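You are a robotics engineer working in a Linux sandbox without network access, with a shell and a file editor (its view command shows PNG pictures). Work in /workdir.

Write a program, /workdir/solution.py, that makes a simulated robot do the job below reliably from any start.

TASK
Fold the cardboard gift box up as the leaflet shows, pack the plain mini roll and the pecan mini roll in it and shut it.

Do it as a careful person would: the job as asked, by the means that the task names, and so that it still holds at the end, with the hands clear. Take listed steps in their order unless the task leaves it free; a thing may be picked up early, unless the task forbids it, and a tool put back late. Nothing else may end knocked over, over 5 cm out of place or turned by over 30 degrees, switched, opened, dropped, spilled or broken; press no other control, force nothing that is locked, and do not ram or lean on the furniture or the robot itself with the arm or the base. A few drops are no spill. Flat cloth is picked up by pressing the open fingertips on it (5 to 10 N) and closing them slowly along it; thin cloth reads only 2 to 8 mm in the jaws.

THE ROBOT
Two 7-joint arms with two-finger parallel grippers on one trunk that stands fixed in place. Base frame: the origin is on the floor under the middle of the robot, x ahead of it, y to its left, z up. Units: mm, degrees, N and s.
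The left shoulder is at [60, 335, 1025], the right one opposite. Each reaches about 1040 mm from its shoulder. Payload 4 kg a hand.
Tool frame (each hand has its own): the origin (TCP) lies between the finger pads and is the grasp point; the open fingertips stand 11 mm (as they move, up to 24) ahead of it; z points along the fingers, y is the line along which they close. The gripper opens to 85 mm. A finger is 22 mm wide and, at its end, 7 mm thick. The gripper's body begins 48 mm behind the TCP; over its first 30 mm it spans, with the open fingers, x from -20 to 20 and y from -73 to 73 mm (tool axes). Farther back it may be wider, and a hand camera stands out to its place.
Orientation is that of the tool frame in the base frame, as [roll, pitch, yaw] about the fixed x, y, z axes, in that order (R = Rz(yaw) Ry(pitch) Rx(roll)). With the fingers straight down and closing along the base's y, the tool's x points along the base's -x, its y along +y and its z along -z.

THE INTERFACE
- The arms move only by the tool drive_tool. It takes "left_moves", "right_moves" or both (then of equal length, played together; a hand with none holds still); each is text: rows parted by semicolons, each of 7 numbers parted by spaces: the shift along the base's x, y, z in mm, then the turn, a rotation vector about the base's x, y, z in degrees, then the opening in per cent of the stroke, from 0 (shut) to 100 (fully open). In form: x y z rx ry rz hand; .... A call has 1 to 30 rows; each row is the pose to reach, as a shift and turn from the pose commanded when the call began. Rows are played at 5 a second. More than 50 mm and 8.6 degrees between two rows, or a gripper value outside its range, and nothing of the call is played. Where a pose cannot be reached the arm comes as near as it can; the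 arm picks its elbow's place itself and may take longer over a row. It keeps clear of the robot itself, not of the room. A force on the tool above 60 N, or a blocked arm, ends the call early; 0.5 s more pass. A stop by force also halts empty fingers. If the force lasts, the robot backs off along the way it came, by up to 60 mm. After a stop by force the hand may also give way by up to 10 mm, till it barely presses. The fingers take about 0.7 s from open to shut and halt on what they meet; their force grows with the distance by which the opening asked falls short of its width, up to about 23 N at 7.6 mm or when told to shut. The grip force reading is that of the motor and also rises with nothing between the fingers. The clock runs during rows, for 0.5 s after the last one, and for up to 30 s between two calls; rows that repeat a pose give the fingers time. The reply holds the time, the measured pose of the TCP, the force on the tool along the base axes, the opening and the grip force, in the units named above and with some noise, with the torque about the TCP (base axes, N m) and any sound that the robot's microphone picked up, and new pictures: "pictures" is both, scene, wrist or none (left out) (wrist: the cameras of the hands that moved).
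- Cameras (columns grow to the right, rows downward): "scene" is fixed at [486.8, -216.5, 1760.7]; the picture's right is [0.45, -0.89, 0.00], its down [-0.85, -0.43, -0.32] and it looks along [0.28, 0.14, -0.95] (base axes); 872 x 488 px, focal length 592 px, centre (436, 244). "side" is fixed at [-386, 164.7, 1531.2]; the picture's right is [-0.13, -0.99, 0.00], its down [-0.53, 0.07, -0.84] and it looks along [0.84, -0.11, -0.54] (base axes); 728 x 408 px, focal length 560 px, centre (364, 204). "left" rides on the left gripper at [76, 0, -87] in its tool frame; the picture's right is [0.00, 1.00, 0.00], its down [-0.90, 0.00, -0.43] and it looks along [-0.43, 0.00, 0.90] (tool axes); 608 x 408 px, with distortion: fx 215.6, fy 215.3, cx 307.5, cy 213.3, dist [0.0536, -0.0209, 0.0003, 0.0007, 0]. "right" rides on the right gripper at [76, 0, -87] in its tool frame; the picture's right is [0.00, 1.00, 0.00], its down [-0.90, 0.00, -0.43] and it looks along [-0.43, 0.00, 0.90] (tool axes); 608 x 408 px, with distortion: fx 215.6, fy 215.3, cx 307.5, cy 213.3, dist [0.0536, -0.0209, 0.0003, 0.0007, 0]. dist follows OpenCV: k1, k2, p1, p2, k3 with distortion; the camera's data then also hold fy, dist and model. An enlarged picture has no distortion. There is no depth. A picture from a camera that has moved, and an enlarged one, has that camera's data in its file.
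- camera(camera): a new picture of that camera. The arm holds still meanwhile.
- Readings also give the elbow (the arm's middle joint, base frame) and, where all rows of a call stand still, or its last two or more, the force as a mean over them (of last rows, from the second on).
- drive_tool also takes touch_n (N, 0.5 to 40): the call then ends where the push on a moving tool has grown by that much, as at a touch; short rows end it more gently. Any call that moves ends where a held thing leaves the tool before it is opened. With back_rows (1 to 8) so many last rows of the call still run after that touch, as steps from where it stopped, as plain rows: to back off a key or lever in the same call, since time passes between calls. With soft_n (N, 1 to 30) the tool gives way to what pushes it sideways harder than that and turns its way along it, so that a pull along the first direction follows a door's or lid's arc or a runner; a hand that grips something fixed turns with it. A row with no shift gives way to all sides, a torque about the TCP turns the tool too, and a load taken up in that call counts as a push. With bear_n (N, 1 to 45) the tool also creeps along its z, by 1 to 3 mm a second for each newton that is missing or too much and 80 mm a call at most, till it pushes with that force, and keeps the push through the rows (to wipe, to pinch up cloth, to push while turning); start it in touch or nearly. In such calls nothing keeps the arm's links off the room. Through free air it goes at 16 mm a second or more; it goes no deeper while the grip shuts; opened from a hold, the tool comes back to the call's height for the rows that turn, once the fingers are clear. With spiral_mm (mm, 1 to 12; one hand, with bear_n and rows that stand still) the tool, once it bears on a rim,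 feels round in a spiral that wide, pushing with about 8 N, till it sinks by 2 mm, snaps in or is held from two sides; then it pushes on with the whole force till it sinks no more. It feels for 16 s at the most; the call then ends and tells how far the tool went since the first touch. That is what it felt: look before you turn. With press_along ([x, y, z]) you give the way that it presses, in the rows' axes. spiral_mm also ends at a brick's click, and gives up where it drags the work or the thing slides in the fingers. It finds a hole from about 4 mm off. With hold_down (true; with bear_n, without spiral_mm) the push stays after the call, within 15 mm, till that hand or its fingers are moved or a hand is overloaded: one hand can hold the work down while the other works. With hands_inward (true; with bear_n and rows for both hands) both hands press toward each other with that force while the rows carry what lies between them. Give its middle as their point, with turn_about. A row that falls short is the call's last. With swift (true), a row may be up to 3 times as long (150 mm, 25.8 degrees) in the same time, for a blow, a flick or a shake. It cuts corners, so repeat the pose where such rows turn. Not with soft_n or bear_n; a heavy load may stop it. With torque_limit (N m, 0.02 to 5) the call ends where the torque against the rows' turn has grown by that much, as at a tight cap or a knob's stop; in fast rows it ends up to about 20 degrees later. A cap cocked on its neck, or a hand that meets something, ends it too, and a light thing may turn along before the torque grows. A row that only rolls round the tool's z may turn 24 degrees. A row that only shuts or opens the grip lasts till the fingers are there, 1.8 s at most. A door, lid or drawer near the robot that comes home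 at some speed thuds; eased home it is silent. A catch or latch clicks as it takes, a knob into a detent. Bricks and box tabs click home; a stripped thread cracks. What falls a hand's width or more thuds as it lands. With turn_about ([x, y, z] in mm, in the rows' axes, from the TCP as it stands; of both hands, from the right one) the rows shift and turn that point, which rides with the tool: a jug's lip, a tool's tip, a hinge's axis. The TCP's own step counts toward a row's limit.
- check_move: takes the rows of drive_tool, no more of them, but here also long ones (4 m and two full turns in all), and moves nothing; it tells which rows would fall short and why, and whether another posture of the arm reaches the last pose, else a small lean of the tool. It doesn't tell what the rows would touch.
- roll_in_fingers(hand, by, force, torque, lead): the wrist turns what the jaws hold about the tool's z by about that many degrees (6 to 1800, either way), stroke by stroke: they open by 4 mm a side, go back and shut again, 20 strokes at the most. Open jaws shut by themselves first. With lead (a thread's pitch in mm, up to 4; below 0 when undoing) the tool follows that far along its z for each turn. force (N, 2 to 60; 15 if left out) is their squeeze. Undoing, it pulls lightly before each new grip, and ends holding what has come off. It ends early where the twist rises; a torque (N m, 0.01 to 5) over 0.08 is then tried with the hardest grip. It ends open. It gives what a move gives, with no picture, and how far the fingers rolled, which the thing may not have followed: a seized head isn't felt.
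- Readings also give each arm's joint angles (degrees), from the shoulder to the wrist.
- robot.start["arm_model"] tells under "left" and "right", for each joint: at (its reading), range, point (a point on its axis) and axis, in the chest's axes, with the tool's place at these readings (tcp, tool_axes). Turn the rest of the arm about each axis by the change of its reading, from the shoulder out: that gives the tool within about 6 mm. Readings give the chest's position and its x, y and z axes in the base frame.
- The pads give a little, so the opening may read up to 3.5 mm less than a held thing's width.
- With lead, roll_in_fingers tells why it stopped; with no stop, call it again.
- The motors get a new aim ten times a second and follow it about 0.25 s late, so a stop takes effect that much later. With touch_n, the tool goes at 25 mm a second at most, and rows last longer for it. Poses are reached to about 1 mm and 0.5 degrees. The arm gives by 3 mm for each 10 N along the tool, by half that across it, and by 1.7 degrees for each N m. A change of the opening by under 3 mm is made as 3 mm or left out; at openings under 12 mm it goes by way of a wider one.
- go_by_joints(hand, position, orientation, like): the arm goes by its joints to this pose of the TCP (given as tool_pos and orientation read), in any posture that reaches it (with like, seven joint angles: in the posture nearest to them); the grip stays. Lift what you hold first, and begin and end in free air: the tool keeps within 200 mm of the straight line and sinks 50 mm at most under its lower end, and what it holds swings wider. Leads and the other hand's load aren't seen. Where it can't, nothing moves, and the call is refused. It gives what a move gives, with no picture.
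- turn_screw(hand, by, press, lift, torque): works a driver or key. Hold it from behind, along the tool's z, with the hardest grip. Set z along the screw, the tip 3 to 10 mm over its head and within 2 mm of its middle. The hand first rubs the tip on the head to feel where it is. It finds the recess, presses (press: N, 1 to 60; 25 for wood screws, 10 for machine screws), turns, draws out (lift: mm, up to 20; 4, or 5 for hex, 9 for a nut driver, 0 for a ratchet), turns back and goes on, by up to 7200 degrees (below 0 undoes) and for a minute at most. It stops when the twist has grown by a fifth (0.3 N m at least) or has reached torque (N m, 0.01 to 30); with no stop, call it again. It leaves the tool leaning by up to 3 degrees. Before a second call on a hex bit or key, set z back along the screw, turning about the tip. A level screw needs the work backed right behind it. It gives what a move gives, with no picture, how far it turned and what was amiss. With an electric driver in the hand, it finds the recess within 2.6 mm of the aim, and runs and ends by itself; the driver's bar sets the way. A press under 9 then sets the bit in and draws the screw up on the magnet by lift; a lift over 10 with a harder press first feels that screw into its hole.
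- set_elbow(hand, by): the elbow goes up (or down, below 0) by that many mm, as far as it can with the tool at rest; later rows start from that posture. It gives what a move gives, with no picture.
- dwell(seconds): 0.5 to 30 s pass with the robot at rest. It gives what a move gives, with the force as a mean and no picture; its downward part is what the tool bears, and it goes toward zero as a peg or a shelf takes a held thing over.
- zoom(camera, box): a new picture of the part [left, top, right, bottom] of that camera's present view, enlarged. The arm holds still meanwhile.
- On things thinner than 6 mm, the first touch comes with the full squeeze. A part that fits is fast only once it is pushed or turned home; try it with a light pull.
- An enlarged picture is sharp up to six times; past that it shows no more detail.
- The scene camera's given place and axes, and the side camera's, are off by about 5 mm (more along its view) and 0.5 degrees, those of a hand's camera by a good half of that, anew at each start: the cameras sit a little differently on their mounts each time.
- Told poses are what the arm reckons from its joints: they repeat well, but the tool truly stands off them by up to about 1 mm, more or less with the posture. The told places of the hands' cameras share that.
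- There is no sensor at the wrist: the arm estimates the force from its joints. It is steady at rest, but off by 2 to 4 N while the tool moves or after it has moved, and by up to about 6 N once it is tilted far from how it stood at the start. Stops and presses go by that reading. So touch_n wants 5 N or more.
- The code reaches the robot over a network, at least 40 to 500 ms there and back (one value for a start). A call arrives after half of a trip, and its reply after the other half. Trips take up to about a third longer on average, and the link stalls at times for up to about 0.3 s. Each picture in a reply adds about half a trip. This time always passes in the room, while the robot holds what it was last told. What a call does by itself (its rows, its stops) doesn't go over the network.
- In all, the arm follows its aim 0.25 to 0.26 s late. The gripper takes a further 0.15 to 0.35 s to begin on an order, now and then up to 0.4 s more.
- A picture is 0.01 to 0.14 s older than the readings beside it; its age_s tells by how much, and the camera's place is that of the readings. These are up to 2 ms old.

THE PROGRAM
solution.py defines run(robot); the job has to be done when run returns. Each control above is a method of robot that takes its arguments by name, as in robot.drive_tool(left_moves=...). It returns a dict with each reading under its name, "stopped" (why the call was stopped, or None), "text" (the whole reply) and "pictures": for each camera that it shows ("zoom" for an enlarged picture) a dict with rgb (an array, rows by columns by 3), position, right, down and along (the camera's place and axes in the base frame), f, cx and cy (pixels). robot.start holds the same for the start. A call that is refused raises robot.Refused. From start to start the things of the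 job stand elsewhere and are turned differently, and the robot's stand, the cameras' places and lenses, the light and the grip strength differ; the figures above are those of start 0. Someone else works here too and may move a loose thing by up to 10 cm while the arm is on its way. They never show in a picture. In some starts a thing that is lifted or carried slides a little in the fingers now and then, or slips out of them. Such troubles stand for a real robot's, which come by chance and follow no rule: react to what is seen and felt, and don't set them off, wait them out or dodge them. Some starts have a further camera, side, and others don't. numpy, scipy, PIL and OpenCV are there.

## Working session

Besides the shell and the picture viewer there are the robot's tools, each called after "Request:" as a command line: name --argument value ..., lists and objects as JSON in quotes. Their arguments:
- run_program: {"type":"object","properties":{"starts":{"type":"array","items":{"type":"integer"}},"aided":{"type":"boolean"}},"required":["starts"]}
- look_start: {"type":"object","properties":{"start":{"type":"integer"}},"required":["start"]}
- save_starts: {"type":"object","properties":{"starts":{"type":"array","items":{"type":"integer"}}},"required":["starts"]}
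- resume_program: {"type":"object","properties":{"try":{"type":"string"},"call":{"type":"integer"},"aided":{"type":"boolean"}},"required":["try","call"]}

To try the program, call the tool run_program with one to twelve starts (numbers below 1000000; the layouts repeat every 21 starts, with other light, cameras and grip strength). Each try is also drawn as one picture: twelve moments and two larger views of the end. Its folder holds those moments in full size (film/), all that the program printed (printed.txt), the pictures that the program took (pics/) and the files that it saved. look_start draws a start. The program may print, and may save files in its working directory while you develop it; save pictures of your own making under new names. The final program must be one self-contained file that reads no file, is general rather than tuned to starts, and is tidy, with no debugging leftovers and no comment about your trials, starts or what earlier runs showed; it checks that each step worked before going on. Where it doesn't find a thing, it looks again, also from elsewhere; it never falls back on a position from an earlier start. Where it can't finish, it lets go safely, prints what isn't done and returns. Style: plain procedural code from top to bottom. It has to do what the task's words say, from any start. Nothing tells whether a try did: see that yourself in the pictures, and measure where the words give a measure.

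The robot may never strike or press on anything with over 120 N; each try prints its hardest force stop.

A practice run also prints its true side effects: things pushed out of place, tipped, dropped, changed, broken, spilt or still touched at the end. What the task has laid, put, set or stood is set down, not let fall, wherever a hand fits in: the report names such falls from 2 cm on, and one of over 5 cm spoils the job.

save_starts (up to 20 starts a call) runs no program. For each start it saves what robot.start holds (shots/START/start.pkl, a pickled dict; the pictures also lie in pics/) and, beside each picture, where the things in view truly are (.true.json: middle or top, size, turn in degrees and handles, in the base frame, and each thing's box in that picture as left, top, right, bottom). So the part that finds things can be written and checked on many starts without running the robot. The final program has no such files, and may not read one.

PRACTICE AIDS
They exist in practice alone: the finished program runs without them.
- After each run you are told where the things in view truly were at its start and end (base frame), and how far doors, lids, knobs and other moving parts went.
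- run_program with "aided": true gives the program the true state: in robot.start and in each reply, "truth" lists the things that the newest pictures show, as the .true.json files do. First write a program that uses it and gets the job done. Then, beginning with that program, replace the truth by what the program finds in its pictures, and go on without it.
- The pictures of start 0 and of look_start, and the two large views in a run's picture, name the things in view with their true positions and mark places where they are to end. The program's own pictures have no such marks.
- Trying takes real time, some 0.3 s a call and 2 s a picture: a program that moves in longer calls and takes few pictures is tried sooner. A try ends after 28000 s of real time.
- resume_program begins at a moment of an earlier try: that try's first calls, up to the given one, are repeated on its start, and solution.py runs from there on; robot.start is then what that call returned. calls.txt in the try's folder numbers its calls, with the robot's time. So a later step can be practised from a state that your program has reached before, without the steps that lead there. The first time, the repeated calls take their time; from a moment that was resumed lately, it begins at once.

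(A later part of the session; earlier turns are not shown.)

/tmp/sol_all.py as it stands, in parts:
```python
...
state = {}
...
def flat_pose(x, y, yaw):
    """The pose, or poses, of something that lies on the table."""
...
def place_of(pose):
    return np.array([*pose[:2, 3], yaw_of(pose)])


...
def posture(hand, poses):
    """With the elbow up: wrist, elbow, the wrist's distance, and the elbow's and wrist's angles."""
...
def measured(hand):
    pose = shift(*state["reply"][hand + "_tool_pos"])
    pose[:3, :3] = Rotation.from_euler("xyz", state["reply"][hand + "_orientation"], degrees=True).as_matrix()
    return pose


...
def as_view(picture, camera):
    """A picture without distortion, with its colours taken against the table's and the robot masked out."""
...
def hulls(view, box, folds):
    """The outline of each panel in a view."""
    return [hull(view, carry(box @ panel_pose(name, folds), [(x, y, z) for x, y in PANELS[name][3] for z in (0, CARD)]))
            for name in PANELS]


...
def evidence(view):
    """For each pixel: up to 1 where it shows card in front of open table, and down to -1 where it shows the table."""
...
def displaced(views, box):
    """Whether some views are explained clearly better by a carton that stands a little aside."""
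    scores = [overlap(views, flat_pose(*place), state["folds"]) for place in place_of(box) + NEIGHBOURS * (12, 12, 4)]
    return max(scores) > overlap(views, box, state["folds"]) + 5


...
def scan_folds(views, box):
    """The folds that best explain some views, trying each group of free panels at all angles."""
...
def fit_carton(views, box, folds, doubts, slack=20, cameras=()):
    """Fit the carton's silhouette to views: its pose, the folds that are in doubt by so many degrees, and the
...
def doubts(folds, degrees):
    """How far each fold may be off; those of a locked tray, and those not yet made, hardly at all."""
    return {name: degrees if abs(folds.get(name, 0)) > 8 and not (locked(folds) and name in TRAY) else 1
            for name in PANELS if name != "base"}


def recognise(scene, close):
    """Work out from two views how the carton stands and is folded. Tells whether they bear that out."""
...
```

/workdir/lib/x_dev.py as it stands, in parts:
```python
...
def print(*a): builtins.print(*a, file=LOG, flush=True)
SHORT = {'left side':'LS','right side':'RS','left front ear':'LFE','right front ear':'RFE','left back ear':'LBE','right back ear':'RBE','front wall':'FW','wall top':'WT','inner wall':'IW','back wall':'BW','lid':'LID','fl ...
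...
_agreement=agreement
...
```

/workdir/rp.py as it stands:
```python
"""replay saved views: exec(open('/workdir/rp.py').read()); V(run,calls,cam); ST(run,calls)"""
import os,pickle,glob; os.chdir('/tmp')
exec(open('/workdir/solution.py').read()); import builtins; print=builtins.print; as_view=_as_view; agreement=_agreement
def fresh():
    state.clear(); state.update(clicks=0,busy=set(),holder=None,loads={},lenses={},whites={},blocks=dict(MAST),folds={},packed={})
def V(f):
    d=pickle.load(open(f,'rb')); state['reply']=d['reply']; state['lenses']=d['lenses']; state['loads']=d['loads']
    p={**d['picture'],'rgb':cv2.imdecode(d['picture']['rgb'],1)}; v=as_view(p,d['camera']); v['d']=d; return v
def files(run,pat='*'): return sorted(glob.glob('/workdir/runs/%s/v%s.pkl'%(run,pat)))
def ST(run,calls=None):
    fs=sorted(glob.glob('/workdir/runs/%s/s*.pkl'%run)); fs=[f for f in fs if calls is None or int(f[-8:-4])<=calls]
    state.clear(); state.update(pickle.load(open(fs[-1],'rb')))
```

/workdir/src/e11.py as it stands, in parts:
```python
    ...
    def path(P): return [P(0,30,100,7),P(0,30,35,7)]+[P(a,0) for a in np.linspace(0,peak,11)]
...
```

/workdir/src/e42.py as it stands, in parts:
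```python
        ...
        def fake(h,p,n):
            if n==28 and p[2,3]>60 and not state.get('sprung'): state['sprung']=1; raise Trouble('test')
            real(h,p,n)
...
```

```bash
cd /workdir; grep -B6 -A16 'Could not' runs/098_start105/log.txt | cut -c1-190; echo; grep -B8 -A5 'Could not' runs/098_start122/log.txt | cut -c1-190; cat > /tmp/a.py <<'E'
exec(open('/workdir/rp.py').read())
import json
np.set_printoptions(precision=2)
run='098_start105'
ST(run,447)
fs=[f for f in files(run) if 435<int(f.split('/v')[1][:4])<=447]
ds={f[-9:-4]:pickle.load(open(f,'rb')) for f in fs}
print(fs)
def load(f,cam,dd):
    j=json.load(open(f[:-3]+'json')); p={k:(np.array(v) if isinstance(v,list) else v) for k,v in j.items()}; p['rgb']=cv2.imread(f)[...,::-1].copy()
    state['reply']=dict(dd['reply'])
    if cam!='scene':
        A=np.array([p['right'],p['down'],p['along']]); C=np.array([[0,1,0],[-.902,0,-.431],[-.431,0,.902]])
        R=Rotation.from_matrix((np.linalg.inv(C)@A).T); state['reply'][cam+'_orientation']=R.as_euler('xyz',degrees=True); state['reply'][cam+'_tool_pos']=p['position']-R.apply((76,0,-87))
        state['reply'][cam+'_elbow']=posture(cam,measured(cam))[1]; state['reply'][cam+'_grip_width']=85
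    return as_view(p,cam)
P='/workdir/runs/097_start105/pics/'
sc=load(P+'494_scene.png','scene',ds['scene'])
ims=[]
for n in (484,491):
    ST(run,447); state['box']=flat_pose(575,-25,135); state['folds'].update({'flap':1,'right wing':0,'left side':89,'right side':89})
    v=load(P+'%d_right.png'%n,'right',ds['scene'])
    print(displaced([sc,v],state['box']),_agreement(v,flat_pose(574,-28,135),state['folds']))
    print(recognise(sc,v),place_of(state['box']))
    box=fit_carton([v],flat_pose(575,-25,135),state['folds'],doubts(state['folds'],4),slack=4)[0]; folds=scan_folds([sc,v],box); print(place_of(box),{SHORT[k]:round(a) for k,a in folds.items()})
    box,folds=fit_carton([v],box,folds,doubts(folds,8))[:2]; print(place_of(box),{SHORT[k]:round(a) for k,a in folds.items()},_agreement(v,box,folds))
    im=np.clip(v['rgb'],0,255).astype(np.uint8); e=evidence(v); e=np.dstack([np.maximum(e,0)*255,v['clear']*60,np.maximum(-e,0)*255]).astype(np.uint8)
    for h in hulls(v,box,folds):
        for i in (im,e): cv2.polylines(i,[h.astype(np.int32)],True,(0,255,0),1)
    ims.append(np.hstack([im,e]))
cv2.imwrite('/workdir/my/a.png',np.vstack(ims)[...,::-1])
E
python /tmp/a.py
```

```text
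SEEN #689 [426. 121. 135.] [-1.5  0.8 -0.1] BW 30/39 LID 10/1 RW 93/100 ('plain', array([ 1., 39.,  0.])) ('pecan', array([ -1., -17.,  -0.]))
== shut the lid
PLAN 2.8 right 1 [550.  75. 150.] slide
  glance l [-1.1  0.8 -0.5]
SEEN #706 [552.  75. 150.] [-1.4  0.8 -0.3] BW 12/39 LID 41/0 RW 96/100 ('plain', array([ 1., 38.,  0.])) ('pecan', array([  3., -17.,  -0.]))
== raise the back wall
Could not shut the lid: the carton is folded otherwise than it seemed.
SEEN #712 [551.  76. 150.] [-1.1  0.5 -0.5] BW 12/39 LID 41/0 ('plain', array([-0., 37., -0.])) ('pecan', array([  2., -17.,  -0.]))
== shut the lid
PLAN 0.1 right 1
  glance l [-0.2  0.7 -0. ]
press #721 | l[ 61. -74.  68.] e[-2.5  0.3 12.7] F[ 2.7 -0.2 21.9] w0.0 | r[-154.  667.  318.] e[ 0.5 -0.2 -0.4] F[-2.1  0.5 -2.1] w84.8 | box[-0. -1.  1.] y0 t0 RBE=86 LBE=85
  glance r [ 0.8 -1.1 -0.3]
stroke #728 | r[-30. 139. 127.] e[ 0.2 -0.9 -0.6] F[-2.   2.5 -0.8] w61.9 | box[-1.  2.  1.] y0 t0 BW=48
stroke #729 | r[-29.  97. 159.] e[ 0.6 -1.  -0.7] F[-1.3  1.4 -2.9] w61.9 | box[-1.  2.  2.] y0 t0 LID=3 RBE=88 BW=65
stroke #730 | r[-30.  50. 174.] e[ 0.1 -0.5 -0.7] F[-2.8  1.7 -1.1] w61.9 | box[-1.  2.  2.] y0 t0 LID=5 LBE=89
stroke #731 | r[-30.  32. 175.] e[ 0.4 -1.1 -0.1] F[-1.6  1.5 -2.3] w61.9 | box[-1.  2.  2.] y0 t1 RBE=90
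stroke #732 | r[-29.   2. 168.] e[ 0.7 -0.3 -0.5] F[-2.2  1.8 -1.3] w61.9 | box[-1.  2.  2.] y0 t0 LID=23
stroke #733 | r[-29. -24. 153.] e[ 0.5 -0.6 -0.2] F[-2.3  4.3 -0.9] w61.9 | box[-1.  2.  2.] y0 t1 LID=41
stroke #734 | r[-30. -11. 152.] e[ 0.3 -0.1 -0.1] F[-0.8  3.7 -0.6] w38.4 | box[-1.  2.  2.] y0 t1
stroke #735 | r[-30. -26. 144.] e[ 0.4 -0.9  0.5] F[-2.   1.2  0.4] w38.4 | box[-1.  2.  2.] y0 t0 LID=46
stroke #736 | r[-30. -30. 140.] e[ 0.5 -0.9  1.2] F[-1.1  1.9 -0.4] w38.1 | box[-1.  2.  1.] y0 t0 FL=62 LID=47
stroke #737 | r[-29. -25. 127.] e[ 0.9 -1.3 -0.2] F[-1.8 -0.3 -1.1] w50.7 | box[-1.  2.  1.] y0 t0 FL=75 LID=49

stroke #521 | r[ -6.  43. 211.] e[-0.5 -0.4  0.4] F[-1.   0.3  0. ] w42.9 | box[-0.  0.  4.] y0 t2 RBE=89 BW=83 LID=6
stroke #522 | r[ -6.  61. 169.] e[ 0.2 -0.7 -0.2] F[-2.5  0.5 -0.3] w15.2 | box[-1.  1.  3.] y0 t1
stroke #538 | r[-27. 194. 200.] e[-1.2 -0.7  0.2] F[-1.7 -0.   0.3] w44.0 | box[-0. -1.  1.] y1 t0 LID=1 RW=99 BW=43 RBE=86 WT=93
SEEN #544 [630.  50. 136.] [-2.5 -0.4 -0.5] WT 86/93 IW 94/86 BW 33/43 LID 19/1 RW 99/99
== fold in the flap
PLAN 1.3 right 1
  glance l [-0.9  2.2 -0.5]
press #553 | l[ 40. -25.  29.] e[-1.3 -0.8 16.9] F[ 7.6  3.7 26.8] w0.0 | r[-242.  642.  320.] e[ 1.2 -0.1  0.2] F[-1.3 -0.3 -0.5] w44.0 | box[-0. -3.  1.] y0 t0
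Could not fold in the flap: the carton is not where it was.
SEEN #571 [634.  56. 135.] [-0.8 -0.4 -0.1] WT 86/93 IW 94/86 BW 32/42 LID 19/0
== fold in the flap
PLAN 3.2 left 1 [625.  50.  30.] slide
  glance l [-0.4  0.9 -0.1]
SEEN #588 [623.  46.  30.] [-1.9 -1.7 -0.3] WT 86/93 IW 94/86 BW 41/42 LID 0/0 FL 7/0
['/workdir/runs/098_start105/v0442_scene.pkl', '/workdir/runs/098_start105/v0447_right.pkl']
False 0.9752066115702479
True [575.38 -28.18 135.33]
[575.33 -28.02 135.33] {'LS': 89, 'LFE': 89, 'LBE': 88, 'FW': 90, 'WT': 86, 'IW': 94, 'BW': 39, 'LID': 0, 'FL': 1, 'LW': 99, 'RS': 89, 'RFE': 89, 'RBE': 87, 'RW': 0}
[575.29 -28.2  135.35] {'LS': 90, 'LFE': 89, 'LBE': 88, 'FW': 90, 'WT': 86, 'IW': 94, 'BW': 39, 'LID': 0, 'FL': 1, 'LW': 99, 'RS': 90, 'RFE': 89, 'RBE': 87, 'RW': 0} 0.9752066115702479
False 0.975609756097561
True [574.47 -27.35 135.4 ]
[574.66 -27.33 135.28] {'LS': 90, 'LFE': 89, 'LBE': 88, 'FW': 90, 'WT': 86, 'IW': 94, 'BW': 39, 'LID': 0, 'FL': 1, 'LW': 99, 'RS': 89, 'RFE': 89, 'RBE': 87, 'RW': 0}
[574.6  -27.42 135.33] {'LS': 90, 'LFE': 89, 'LBE': 88, 'FW': 90, 'WT': 86, 'IW': 94, 'BW': 39, 'LID': 0, 'FL': 1, 'LW': 99, 'RS': 90, 'RFE': 89, 'RBE': 87, 'RW': 0} 0.9752066115702479
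```

View /workdir/my/a.png

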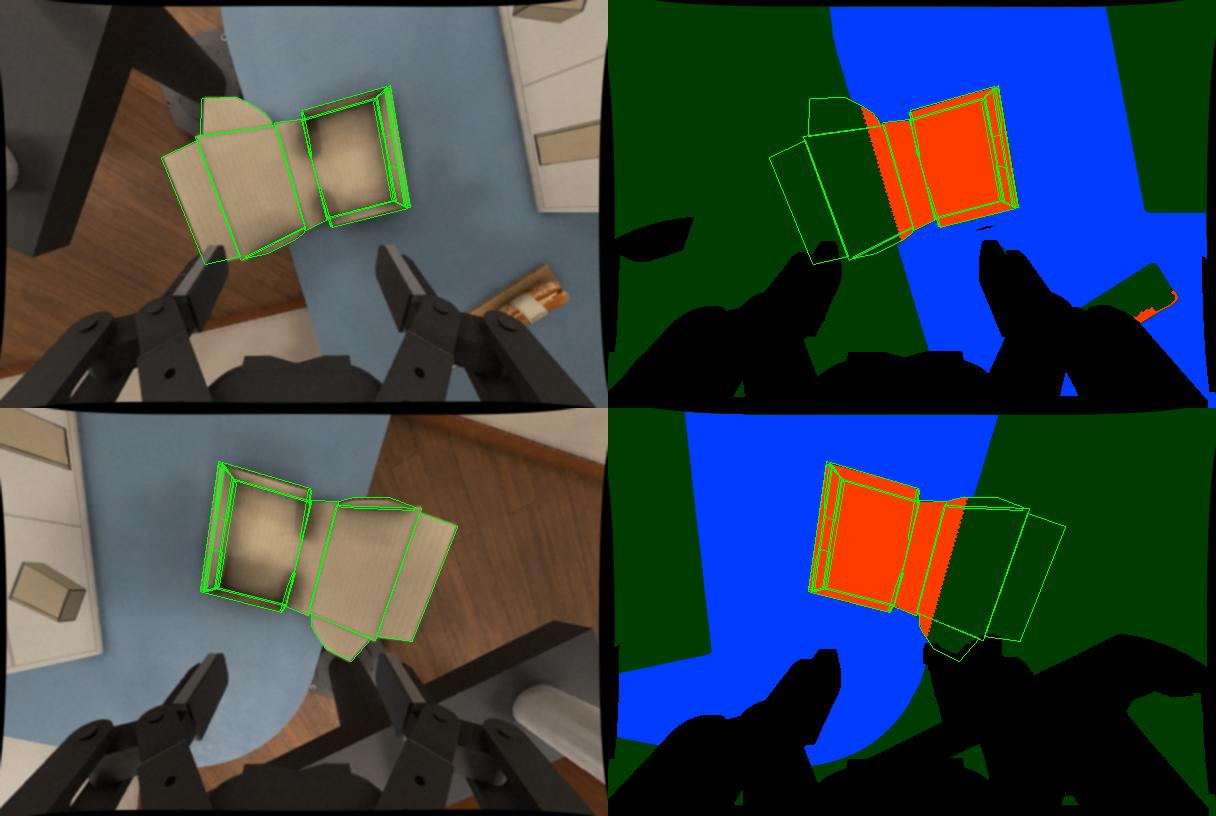

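Request:
save_starts --starts '[105]'

```text
shots/105: start.pkl, pics/000_scene.true.json, pics/000_right.true.json, pics/000_left.true.json, pics/000_side.true.json
```

```bash
cd /workdir; sed -n 1,45p fake.py | cut -c1-220; ls runs/097_start105/pics/*.png | xargs -n1 basename | sed 's/.png//;s/scene/S/;s/left/L/;s/right/R/' | tr '\n' ' '; echo; ls runs/098_start105/pics/*.png | xargs -n1 basename | sed 's/.png//;s/scene/S/;s/left/L/;s/right/R/' | head -110| tr '\n' ' '; grep -E '^(SEEN|==|PLAN|CAL)' runs/098_start105/log.txt | cut -c1-140 | head -70
```

```text
import sys,pickle,runpy,time,numpy as np,os
from scipy.spatial.transform import Rotation as Rot
class Fake:
    class Refused(Exception): pass
    def __init__(s,n):
        s.start=pickle.load(open(f'/workdir/shots/{n}/start.pkl','rb')); s.r={k:v for k,v in s.start.items() if k!='pictures'}; s.n=0; s.t=0
        s.r['text']=''; s.r['stopped']=None
        import glob,json
        T={t['name']:t for f in glob.glob(f'/workdir/shots/{n}/pics/*.true.json') for t in (lambda d:d if isinstance(d,list) else d.get('things',d))(json.load(open(f)))}
        s.rolls={k:T[k+' mini roll'] for k in('plain','pecan')}
        for h in ('left','right'): s.r[h+'_elbow']=[0,0,3000]
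    def drive_tool(s,**kw):
        s.n+=1
        for h in ('left','right'):
            if h+'_moves' in kw:
                R=np.array([[float(x) for x in r.split()] for r in kw[h+'_moves'].split(';')]); assert len(R)<=30
                A=np.vstack([np.zeros(7),R]); assert np.linalg.norm(np.diff(A[:,:3],axis=0),axis=1).max()<50
                Q=Rot.from_rotvec(A[:,3:6],degrees=True); assert np.degrees((Q[1:]*Q[:-1].inv()).magnitude()).max()<8.6
                assert 0<=R[:,6].min() and R[:,6].max()<=100
                s.r[h+'_tool_pos']=list(s.r[h+'_tool_pos']+R[-1,:3]); s.r[h+'_orientation']=list((Q[-1]*Rot.from_euler('xyz',s.r[h+'_orientation'],degrees=True)).as_euler('xyz',degrees=True))
                s.r[h+'_grip_width']=max(3,R[-1,6]*.85); k=len(R); s.r[h+'_grip_force']=3
        follow(s)
        s.t+=k*.2+.8; s.r['time']=s.t
        return dict(s.r)
    def dwell(s,seconds): s.t+=seconds; return dict(s.r)
    def camera(s,camera): return {'text':'','stopped':None,'pictures':{camera:render(s,camera)}}
    def set_elbow(s,**kw): return dict(s.r)
LAY={0:(560.8,26.2,11.6),1:(534,-49,59.2),2:(637,271,52.1),3:(614,179,-163.4),4:(583,-18,-170.3),5:(642,236,158.4),6:(546,-10,-107.1),7:(532,-80,37.2),8:(606,230,-175.5),9:(453,-201,-27.8),10:(529,321,42.2),11:(402,-216,

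import cv2
def follow(s):
    for h,p in G['state']['loads'].items():
        m=G['shift'](*s.r[h+'_tool_pos']); m[:3,:3]=Rot.from_euler('xyz',s.r[h+'_orientation'],degrees=True).as_matrix()
        s.R[s.held]=m@p
def render(s,c):
    S=G['state']; carry=G['carry']; p={k:v for k,v in s.start['pictures'][c].items() if k not in('dist','fy')}
    if c in('left','right'):
        m=G['measured'](c); p['position']=carry(m,(76,0,-87)); p['right'],p['down'],p['along']=np.array([[0,1,0],[-.902,0,-.431],[-.431,0,.902]])@m[:3,:3].T
    A=np.array([p['right'],p['down'],p['along']]); im=np.zeros_like(p['rgb']); im[:]=(90,60,40); T=np.array([72,90,104.])
    def col(a,b,l=1): return tuple(np.clip(T*l*np.exp([a,0,b]),0,255))
    def poly(P,colour):
        L=(P-p['position'])@A.T; out=[]
        for a,b in zip(L,np.roll(L,-1,0)):
            if a[2]>20: out.append(a)
            if (a[2]>20)!=(b[2]>20): out.append(a+(b-a)*(20-a[2])/(b[2]-a[2]))
000_L 000_R 000_S 000_side 013_S 017_L 022_L 030_L 039_R 043_R 051_R 056_S 061_R 062_S 072_L 073_S 096_S 099_L 105_R 106_S 116_L 117_S 139_S 142_L 148_L 149_S 156_R 157_S 172_S 175_L 181_L 182_S 189_R 190_S 204_S 207_L 213_R 214_S 221_L 222_S 236_S 239_L 244_R 245_S 252_L 253_S 267_S 270_L 275_R 276_S 286_S 289_L 292_L 293_S 300_R 301_S 316_S 319_L 322_L 323_S 333_S 336_L 339_L 340_S 349_R 350_S 362_L 363_S 383_S 385_L 388_L 389_S 399_S 402_L 406_L 407_S 417_S 422_L 429_R 430_S 438_L 439_S 462_S 465_L 468_L 469_S 479_S 484_R 488_S 491_R 494_S 498_R 502_S 505_R 508_S 512_R 516_S 519_R 522_S 526_R 530_S 533_R 
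000_L 000_R 000_S 000_side 013_S 017_L 022_L 031_L 039_R 043_R 051_R 057_S 062_R 063_S 073_L 074_S 097_S 100_L 106_R 107_S 117_L 118_S 140_S 143_L 149_L 150_S 157_R 158_S 173_S 176_L 181_L 182_S 189_R 190_S 205_S 208_L 213_R 214_S 222_L 223_S 237_S 240_L 245_R 246_S 254_L 255_S 269_S 272_L 277_R 278_S 288_S 291_L 295_L 296_S 303_R 304_S 319_S 322_L 325_L 326_S 336_S 339_L 342_L 343_S 351_R 352_S 364_L 365_S 383_S 385_L 388_L 389_S 399_S 402_L 407_L 408_S 418_S 422_L 429_R 430_S 437_L 438_S 461_S 464_L 467_L 468_S 478_S 483_R 489_L 490_S 498_R 499_S 522_S 527_R 533_L 534_S 543_R 544_S 559_S 563_R 567_S 570_R 575_R 583_L 584_S 595_S 598_L 601_R 614_S 617_L CAL True {'left': array([0.8, 2.5, 3.2, 0.1, 0.1, 0.2]), 'right': array([ 3.4,  0.8,  1.4,  0.3, -0.2, -0.1]), 'scene': array([ 0.4, -0.2, -
SEEN #42 [561.  25.  12.] [-0.5 -0.4 -0.4] 
== raise the left side
PLAN 1.0 left 1
SEEN #78 [564.  26.  10.] [-0.6 -1.2 -0. ] LS 86/86 LFE -13/-13 LBE -13/-13
== raise the right side
PLAN 1.5 left 1
SEEN #116 [565.  28.  12.] [-0.3 -1.6  0.1] RS 84/84 RFE -9/-10 RBE -9/-10
== turn in the left front ear
PLAN 0.8 right 1
SEEN #146 [564.  28.  11.] [-0.6 -1.2  0. ] LFE 88/87
== turn in the right front ear
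PLAN 0.8 right 1
SEEN #176 [565.  29.  12.] [-0.3 -0.6 -0. ] RFE 88/87
== turn in the left back ear
PLAN 1.2 left 1
SEEN #207 [565.  28.  12.] [-0.8 -1.1 -0.2] LBE 88/87
== turn in the right back ear
PLAN 0.8 left 1
SEEN #238 [566.  27.  12.] [-0.2 -1.3  0.1] RBE 87/87
== raise the front wall
PLAN 0.8 right 0
SEEN #257 [564.  31.  14.] [-0.5 -1.2  0. ] FW 23/24 IW 9/1
== bend the inner wall
PLAN 0.8 right 1
SEEN #287 [566.  31.  13.] [-0.6 -0.9  0.1] FW 44/44 IW 43/43
== lock the front wall
PLAN 5.3 right 2 [450.  75.   0.] slide
SEEN #304 [450.  73.  -0.] [-0.2 -1.2  0. ] 
== lock the front wall
PLAN 2.8 right 2
SEEN #350 [453.  71.  -2.] [-0.2 -1.7  0.1] RS 84/89 FW 90/89 WT 86/89 IW 94/90
== raise the back wall
PLAN 0.0 left 0
SEEN #367 [454.  68.  -2.] [-0.  -1.5  0.1] BW 14/18 LID 6/-0 RW 7/0
== fold in the left wing
PLAN 3.4 left 2 [575. -25.  30.] slide
SEEN #387 [575. -24.  30.] [ 0.1 -0.9  0.4] RS 84/89 LID 6/-0 RW 7/0
== fold in the left wing
PLAN 0.5 left 2
SEEN #428 [578. -28.  28.] [-1.  -1.4 -0.1] BW 41/42 FL 8/1 LW 100/101 RW 7/0
== fold in the right wing
PLAN 3.3 right 2 [575. -25. 135.] slide
SEEN #447 [577. -26. 135.] [-0.7 -0.6  0.1] RS 85/90 FL 8/1 RW 7/0
== fold in the right wing
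PLAN 0.4 right 2
SEEN #490 [582. -22. 135.] [-1.1 -0.8 -0.2] FL 8/0 RW 97/100
== fold in the flap
PLAN 0.3 right 1
SEEN #526 [586. -24. 136.] [-1.8 -1.1 -0.3] BW 32/40 LID 10/1 FL 59/58
== pack the plain roll
PLAN 2.8 left 0 [425. 125. 135.] slide
SEEN #561 [427. 122. 135.] [-1.6  0.9 -0.1] BW 32/39 LID 10/1 RW 95/100
== pack the plain roll
PLAN 0.0 left 0
SEEN #580 [427. 122. 135.] [-1.8  0.8 -0.2] BW 31/39 LID 10/1 RW 94/100
== pack the plain roll
PLAN 0.0 right 0
SEEN #620 [427. 122. 135.] [-1.7  0.8 -0.1] BW 31/39 LID 10/1 RW 93/100 ('plain', array([ 1., 38.,  0.]))
== pack the pecan roll
PLAN 0.5 right 0
SEEN #663 [426. 121. 135.] [-1.7  1.  -0.1] BW 30/39 LID 10/1 RW 93/100 ('plain', array([ 1., 38.,  0.])) ('pecan', array([ -1., -17.,   0.]
== put the serving board back
SEEN #689 [426. 121. 135.] [-1.5  0.8 -0.1] BW 30/39 LID 10/1 RW 93/100 ('plain', array([ 1., 39.,  0.])) ('pecan', array([ -1., -17.,  -0.]
== shut the lid
PLAN 2.8 right 1 [550.  75. 150.] slide
SEEN #706 [552.  75. 150.] [-1.4  0.8 -0.3] BW 12/39 LID 41/0 RW 96/100 ('plain', array([ 1., 38.,  0.])) ('pecan', array([  3., -17.,  -0.]
== raise the back wall
SEEN #712 [551.  76. 150.] [-1.1  0.5 -0.5] BW 12/39 LID 41/0 ('plain', array([-0., 37., -0.])) ('pecan', array([  2., -17.,  -0.]))
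== shut the lid
```

```bash
cd /workdir; cat > replay.py <<'E'
"""replay.py RUN_startN : run the program on the recorded pictures of a try"""
import sys,os,json,glob,pickle,cv2,numpy as np,fake
from fake import Rot
run=sys.argv[1]; n=int(run.split('start')[1])
os.chdir('/tmp'); G={}; fake.G=G; exec(compile(open(os.environ.get('SOL','/workdir/solution.py')).read(),'solution.py','exec'),G)
fake.follow=lambda s:None
P=[f for f in sorted(glob.glob('/workdir/runs/%s/pics/*.png'%run)) if '/000_' not in f]
class R(fake.Fake):
    def camera(s,camera):
        while not P[0].endswith(camera+'.png'): print('   skip',P.pop(0)[-14:],'wanted',camera)
        f=P.pop(0); G['state']['calls']=int(os.path.basename(f)[:3])-1
        j=json.load(open(f[:-3]+'json')) if os.path.exists(f[:-3]+'json') else s.start['pictures'][camera]
        p={k:(np.array(v) if isinstance(v,list) else v) for k,v in j.items()}; p['rgb']=cv2.imread(f)[...,::-1].copy()
        r=dict(s.r)
        for h in ('left','right'): r[h+'_elbow']=G['posture'](h,G['measured'](h))[1]
        if camera in('left','right'):
            A=np.array([p['right'],p['down'],p['along']]); C=np.array([[0,1,0],[-.902,0,-.431],[-.431,0,.902]])
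            Q=Rot.from_matrix((np.linalg.inv(C)@A).T); r[camera+'_orientation']=Q.as_euler('xyz',degrees=True); r[camera+'_tool_pos']=p['position']-Q.apply((76,0,-87))
        return {**r,'pictures':{camera:p}}
    def set_elbow(s,**kw): return dict(s.r)
G['say']=lambda *a:None; G['print']=print; G['truth']=lambda:{}; S=G['state']
po=G['press_on']
def press_on(*a): po(*a); S['clicks']+=2; return True
G['press_on']=press_on
G['run'](R(n))
E
mkdir -p /tmp/rp; rm -f /tmp/v0*.pkl /tmp/s0*.pkl; python replay.py 097_start105 2>&1 | cut -c1-170 | tail -60
```

```text
  agreement 0.81 right
SEEN #491 [574. -26. 136.] None 
== fold in the right wing
PLAN 0.4 right 2
   skip /494_scene.png wanted left
   skip /498_right.png wanted left
   skip /502_scene.png wanted left
   skip /505_right.png wanted left
   skip /508_scene.png wanted left
   skip /512_right.png wanted left
   skip /516_scene.png wanted left
   skip /519_right.png wanted left
   skip /522_scene.png wanted left
   skip /526_right.png wanted left
   skip /530_scene.png wanted left
   skip /533_right.png wanted left
Traceback (most recent call last):
  File "/workdir/replay.py", line 25, in <module>
    G['run'](R(n))
    ~~~~~~~~^^^^^^
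  File "solution.py", line 1979, in run
    fold_and_pack()
    ~~~~~~~~~~~~~^^
  File "solution.py", line 1966, in fold_and_pack
    step(*arguments)
    ~~~~^^^^^^^^^^^^
  File "solution.py", line 1614, in fold_wing
    hand, (up, close, back), push = prepare(ways, presses, 24, then=[(pushes, 1)])
                                    ~~~~~~~^^^^^^^^^^^^^^^^^^^^^^^^^^^^^^^^^^^^^^^
  File "solution.py", line 1377, in prepare
    press_on(OTHER[hand], plan["runs"][0][0], newtons)
    ~~~~~~~~^^^^^^^^^^^^^^^^^^^^^^^^^^^^^^^^^^^^^^^^^^
  File "/workdir/replay.py", line 23, in press_on
    def press_on(*a): po(*a); S['clicks']+=2; return True
                      ~~^^^^
  File "solution.py", line 2083, in g
    r=f(*a,**k); after(r,*a); return r
  File "solution.py", line 1341, in press_on
    arrive(hand, pose, 0)
    ~~~~~~^^^^^^^^^^^^^^^
  File "solution.py", line 1335, in arrive
    glance(hand)
    ~~~~~~^^^^^^
  File "solution.py", line 2055, in g
    state['tag']=name; r=f(*a); after(r,*a); return r
                         ~^^^^
  File "solution.py", line 1069, in glance
    views = [look(hand), look("scene")]
             ~~~~^^^^^^
  File "solution.py", line 516, in look
    return as_view(call("camera", camera=camera)["pictures"][camera], camera)
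                   ~~~~^^^^^^^^^^^^^^^^^^^^^^^^^
  File "solution.py", line 2020, in call
    r=_call(control,**kw); state['calls']+=1
  File "solution.py", line 203, in call
    reply = getattr(state["robot"], control)(**arguments)
  File "/workdir/replay.py", line 10, in camera
    while not P[0].endswith(camera+'.png'): print('   skip',P.pop(0)[-14:],'wanted',camera)
              ~^^^
IndexError: list index out of range
```

```bash
cd /workdir; python replay.py 097_start105 > /tmp/rp.txt 2>&1; grep -v -E 'skip|^ +(File|[~^a-zA-Z])' /tmp/rp.txt | head -1; grep -E 'SEEN|agreement|CAL|skip|==' /tmp/rp.txt | cut -c1-170 | head -50 | tail -22;  ls /tmp/s0*.pkl | tail -3; cat > /tmp/a.py <<'E'
exec(open('/workdir/rp.py').read())
np.set_printoptions(precision=2)
ims=[]
for n in (483,490):
    state.clear(); state.update(pickle.load(open('/tmp/s0465.pkl','rb')))
    f=glob.glob('/tmp/v0%d_right.pkl'%(n+1))[0]
    sc=V(sorted(g for g in glob.glob('/tmp/v*_scene.pkl') if g<f)[-1]); v=V(f); state['box']=v['d']['box']; state['folds']=v['d']['folds']
    print(place_of(state['box']),{SHORT[k]:round(a) for k,a in state['folds'].items()})
    print(displaced([sc,v],state['box']),_agreement(v,flat_pose(574,-28,135),state['folds']))
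    box=fit_carton([v],state['box'],state['folds'],doubts(state['folds'],4),slack=4)[0]; folds=scan_folds([sc,v],box); print(place_of(box),{SHORT[k]:round(a) for k,a in folds.items()})
    box,folds=fit_carton([v],box,folds,doubts(folds,8))[:2]; print(place_of(box),{SHORT[k]:round(a) for k,a in folds.items()},_agreement(v,box,folds))
    row=[]
    for w in ((v,) if n==483 else (sc,)):
      im=np.clip(w['rgb'],0,255).astype(np.uint8); e=evidence(w); e=np.dstack([np.maximum(e,0)*255,w['clear']*60,np.maximum(-e,0)*255]).astype(np.uint8)
      for h in hulls(w,box,folds):
        for i in (im,e): cv2.polylines(i,[h.astype(np.int32)],True,(0,255,0),1)
      ims.append(np.hstack([im[-408:,:608],e[-408:,:608]]))
cv2.imwrite('/workdir/my/a.png',np.vstack(ims)[...,::-1])
E
python /tmp/a.py
```

```text
REST left [ 351.1  579.3 1060. ]
== fold in the left wing
SEEN #422 [574. -25.  30.] None 
== fold in the left wing
SEEN #465 [578. -28.  29.] None BW 41/-99 LW 99/-99
== fold in the right wing
  agreement 0.77 right
  agreement 0.81 right
SEEN #491 [574. -26. 136.] None 
== fold in the right wing
   skip /494_scene.png wanted left
   skip /498_right.png wanted left
   skip /502_scene.png wanted left
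   skip /505_right.png wanted left
   skip /508_scene.png wanted left
   skip /512_right.png wanted left
   skip /516_scene.png wanted left
   skip /519_right.png wanted left
   skip /522_scene.png wanted left
   skip /526_right.png wanted left
   skip /530_scene.png wanted left
   skip /533_right.png wanted left
    while not P[0].endswith(camera+'.png'): print('   skip',P.pop(0)[-14:],'wanted',camera)
/tmp/s0422.pkl
/tmp/s0465.pkl
/tmp/s0491.pkl
[575. -25. 135.] {'LS': 88, 'LFE': 89, 'LBE': 87, 'FW': 90, 'WT': 86, 'IW': 94, 'BW': 41, 'LID': 0, 'FL': 5, 'LW': 99, 'RS': 84, 'RFE': 89, 'RBE': 86, 'RW': 0}
False 0.7642276422764228
[574.74 -27.51 135.56] {'LS': 88, 'LFE': 89, 'LBE': 87, 'FW': 90, 'WT': 86, 'IW': 94, 'BW': 41, 'LID': 0, 'FL': 5, 'LW': 99, 'RS': 84, 'RFE': 89, 'RBE': 86, 'RW': 0}
[574.8  -27.51 135.55] {'LS': 88, 'LFE': 89, 'LBE': 87, 'FW': 90, 'WT': 86, 'IW': 94, 'BW': 40, 'LID': 0, 'FL': 5, 'LW': 99, 'RS': 84, 'RFE': 89, 'RBE': 86, 'RW': 0} 0.7661290322580645
[574.8  -27.51 135.55] {'LS': 88, 'LFE': 89, 'LBE': 87, 'FW': 90, 'WT': 86, 'IW': 94, 'BW': 41, 'LID': 0, 'FL': 5, 'LW': 99, 'RS': 84, 'RFE': 89, 'RBE': 86, 'RW': 0}
False 0.9565217391304348
[573.99 -26.57 135.59] {'LS': 88, 'LFE': 89, 'LBE': 87, 'FW': 90, 'WT': 86, 'IW': 94, 'BW': 40, 'LID': 0, 'FL': 5, 'LW': 99, 'RS': 84, 'RFE': 89, 'RBE': 86, 'RW': 0}
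[574.12 -26.34 135.6 ] {'LS': 88, 'LFE': 89, 'LBE': 87, 'FW': 90, 'WT': 86, 'IW': 94, 'BW': 40, 'LID': 0, 'FL': 5, 'LW': 99, 'RS': 84, 'RFE': 89, 'RBE': 86, 'RW': 0} 0.8050847457627118
```

View /workdir/my/a.png

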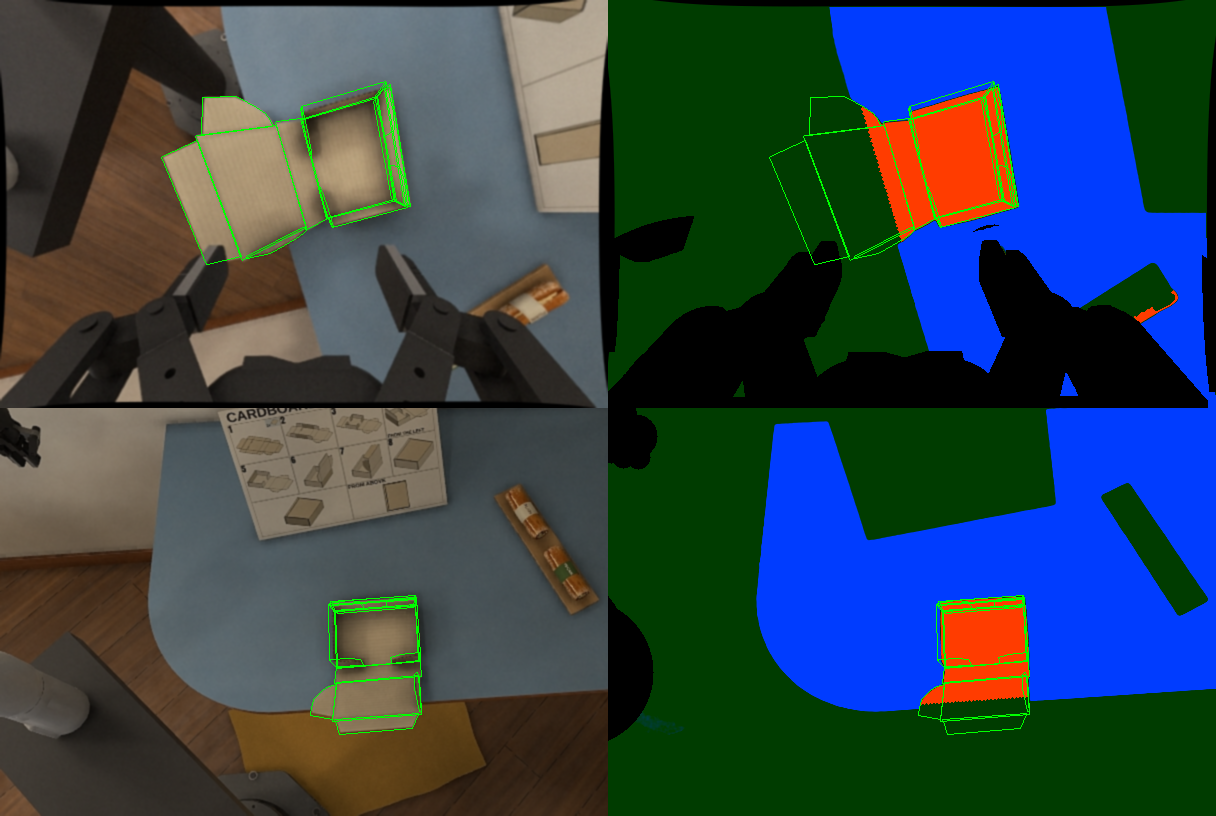

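```bash
cd /workdir && ls && cat mkfinal.sh mk.sh && wc -l lib/* old/final_097.py
```

```text
all.sh
dbg.py
ed.py
fake.py
last.sh
lg.sh
lib
log.txt
mk.sh
mkfinal.sh
my
old
pics
rec.py
replay.py
rp.py
runs
shots
solution.py
src
start0
sum.sh
t_cal.py
t_insp.py
t_model.py
t_roll.py
t_roll2.py
t_rollcol.py
t_rollpics.py
t_room.py
tr.sh
#!/bin/bash
cd /workdir; cat lib/[a-w]_*.py > solution.py; python -c "import solution"
#!/bin/bash
# usage: mk.sh [main.py] : development build
cd /workdir; cat lib/[a-w]_*.py lib/x_dev.py $1 > solution.py; python -m pyflakes solution.py 2>/dev/null | grep -v redefinition; python -c "import solution"
     6 lib/a_0doc.py
   352 lib/a_base.py
    75 lib/b_box.py
   238 lib/c_room.py
   443 lib/d_sight.py
   283 lib/e_plan.py
   279 lib/f_ops.py
   237 lib/g_rolls.py
    72 lib/h_main.py
   121 lib/x_dev.py
  1985 old/final_097.py
  4091 total
```

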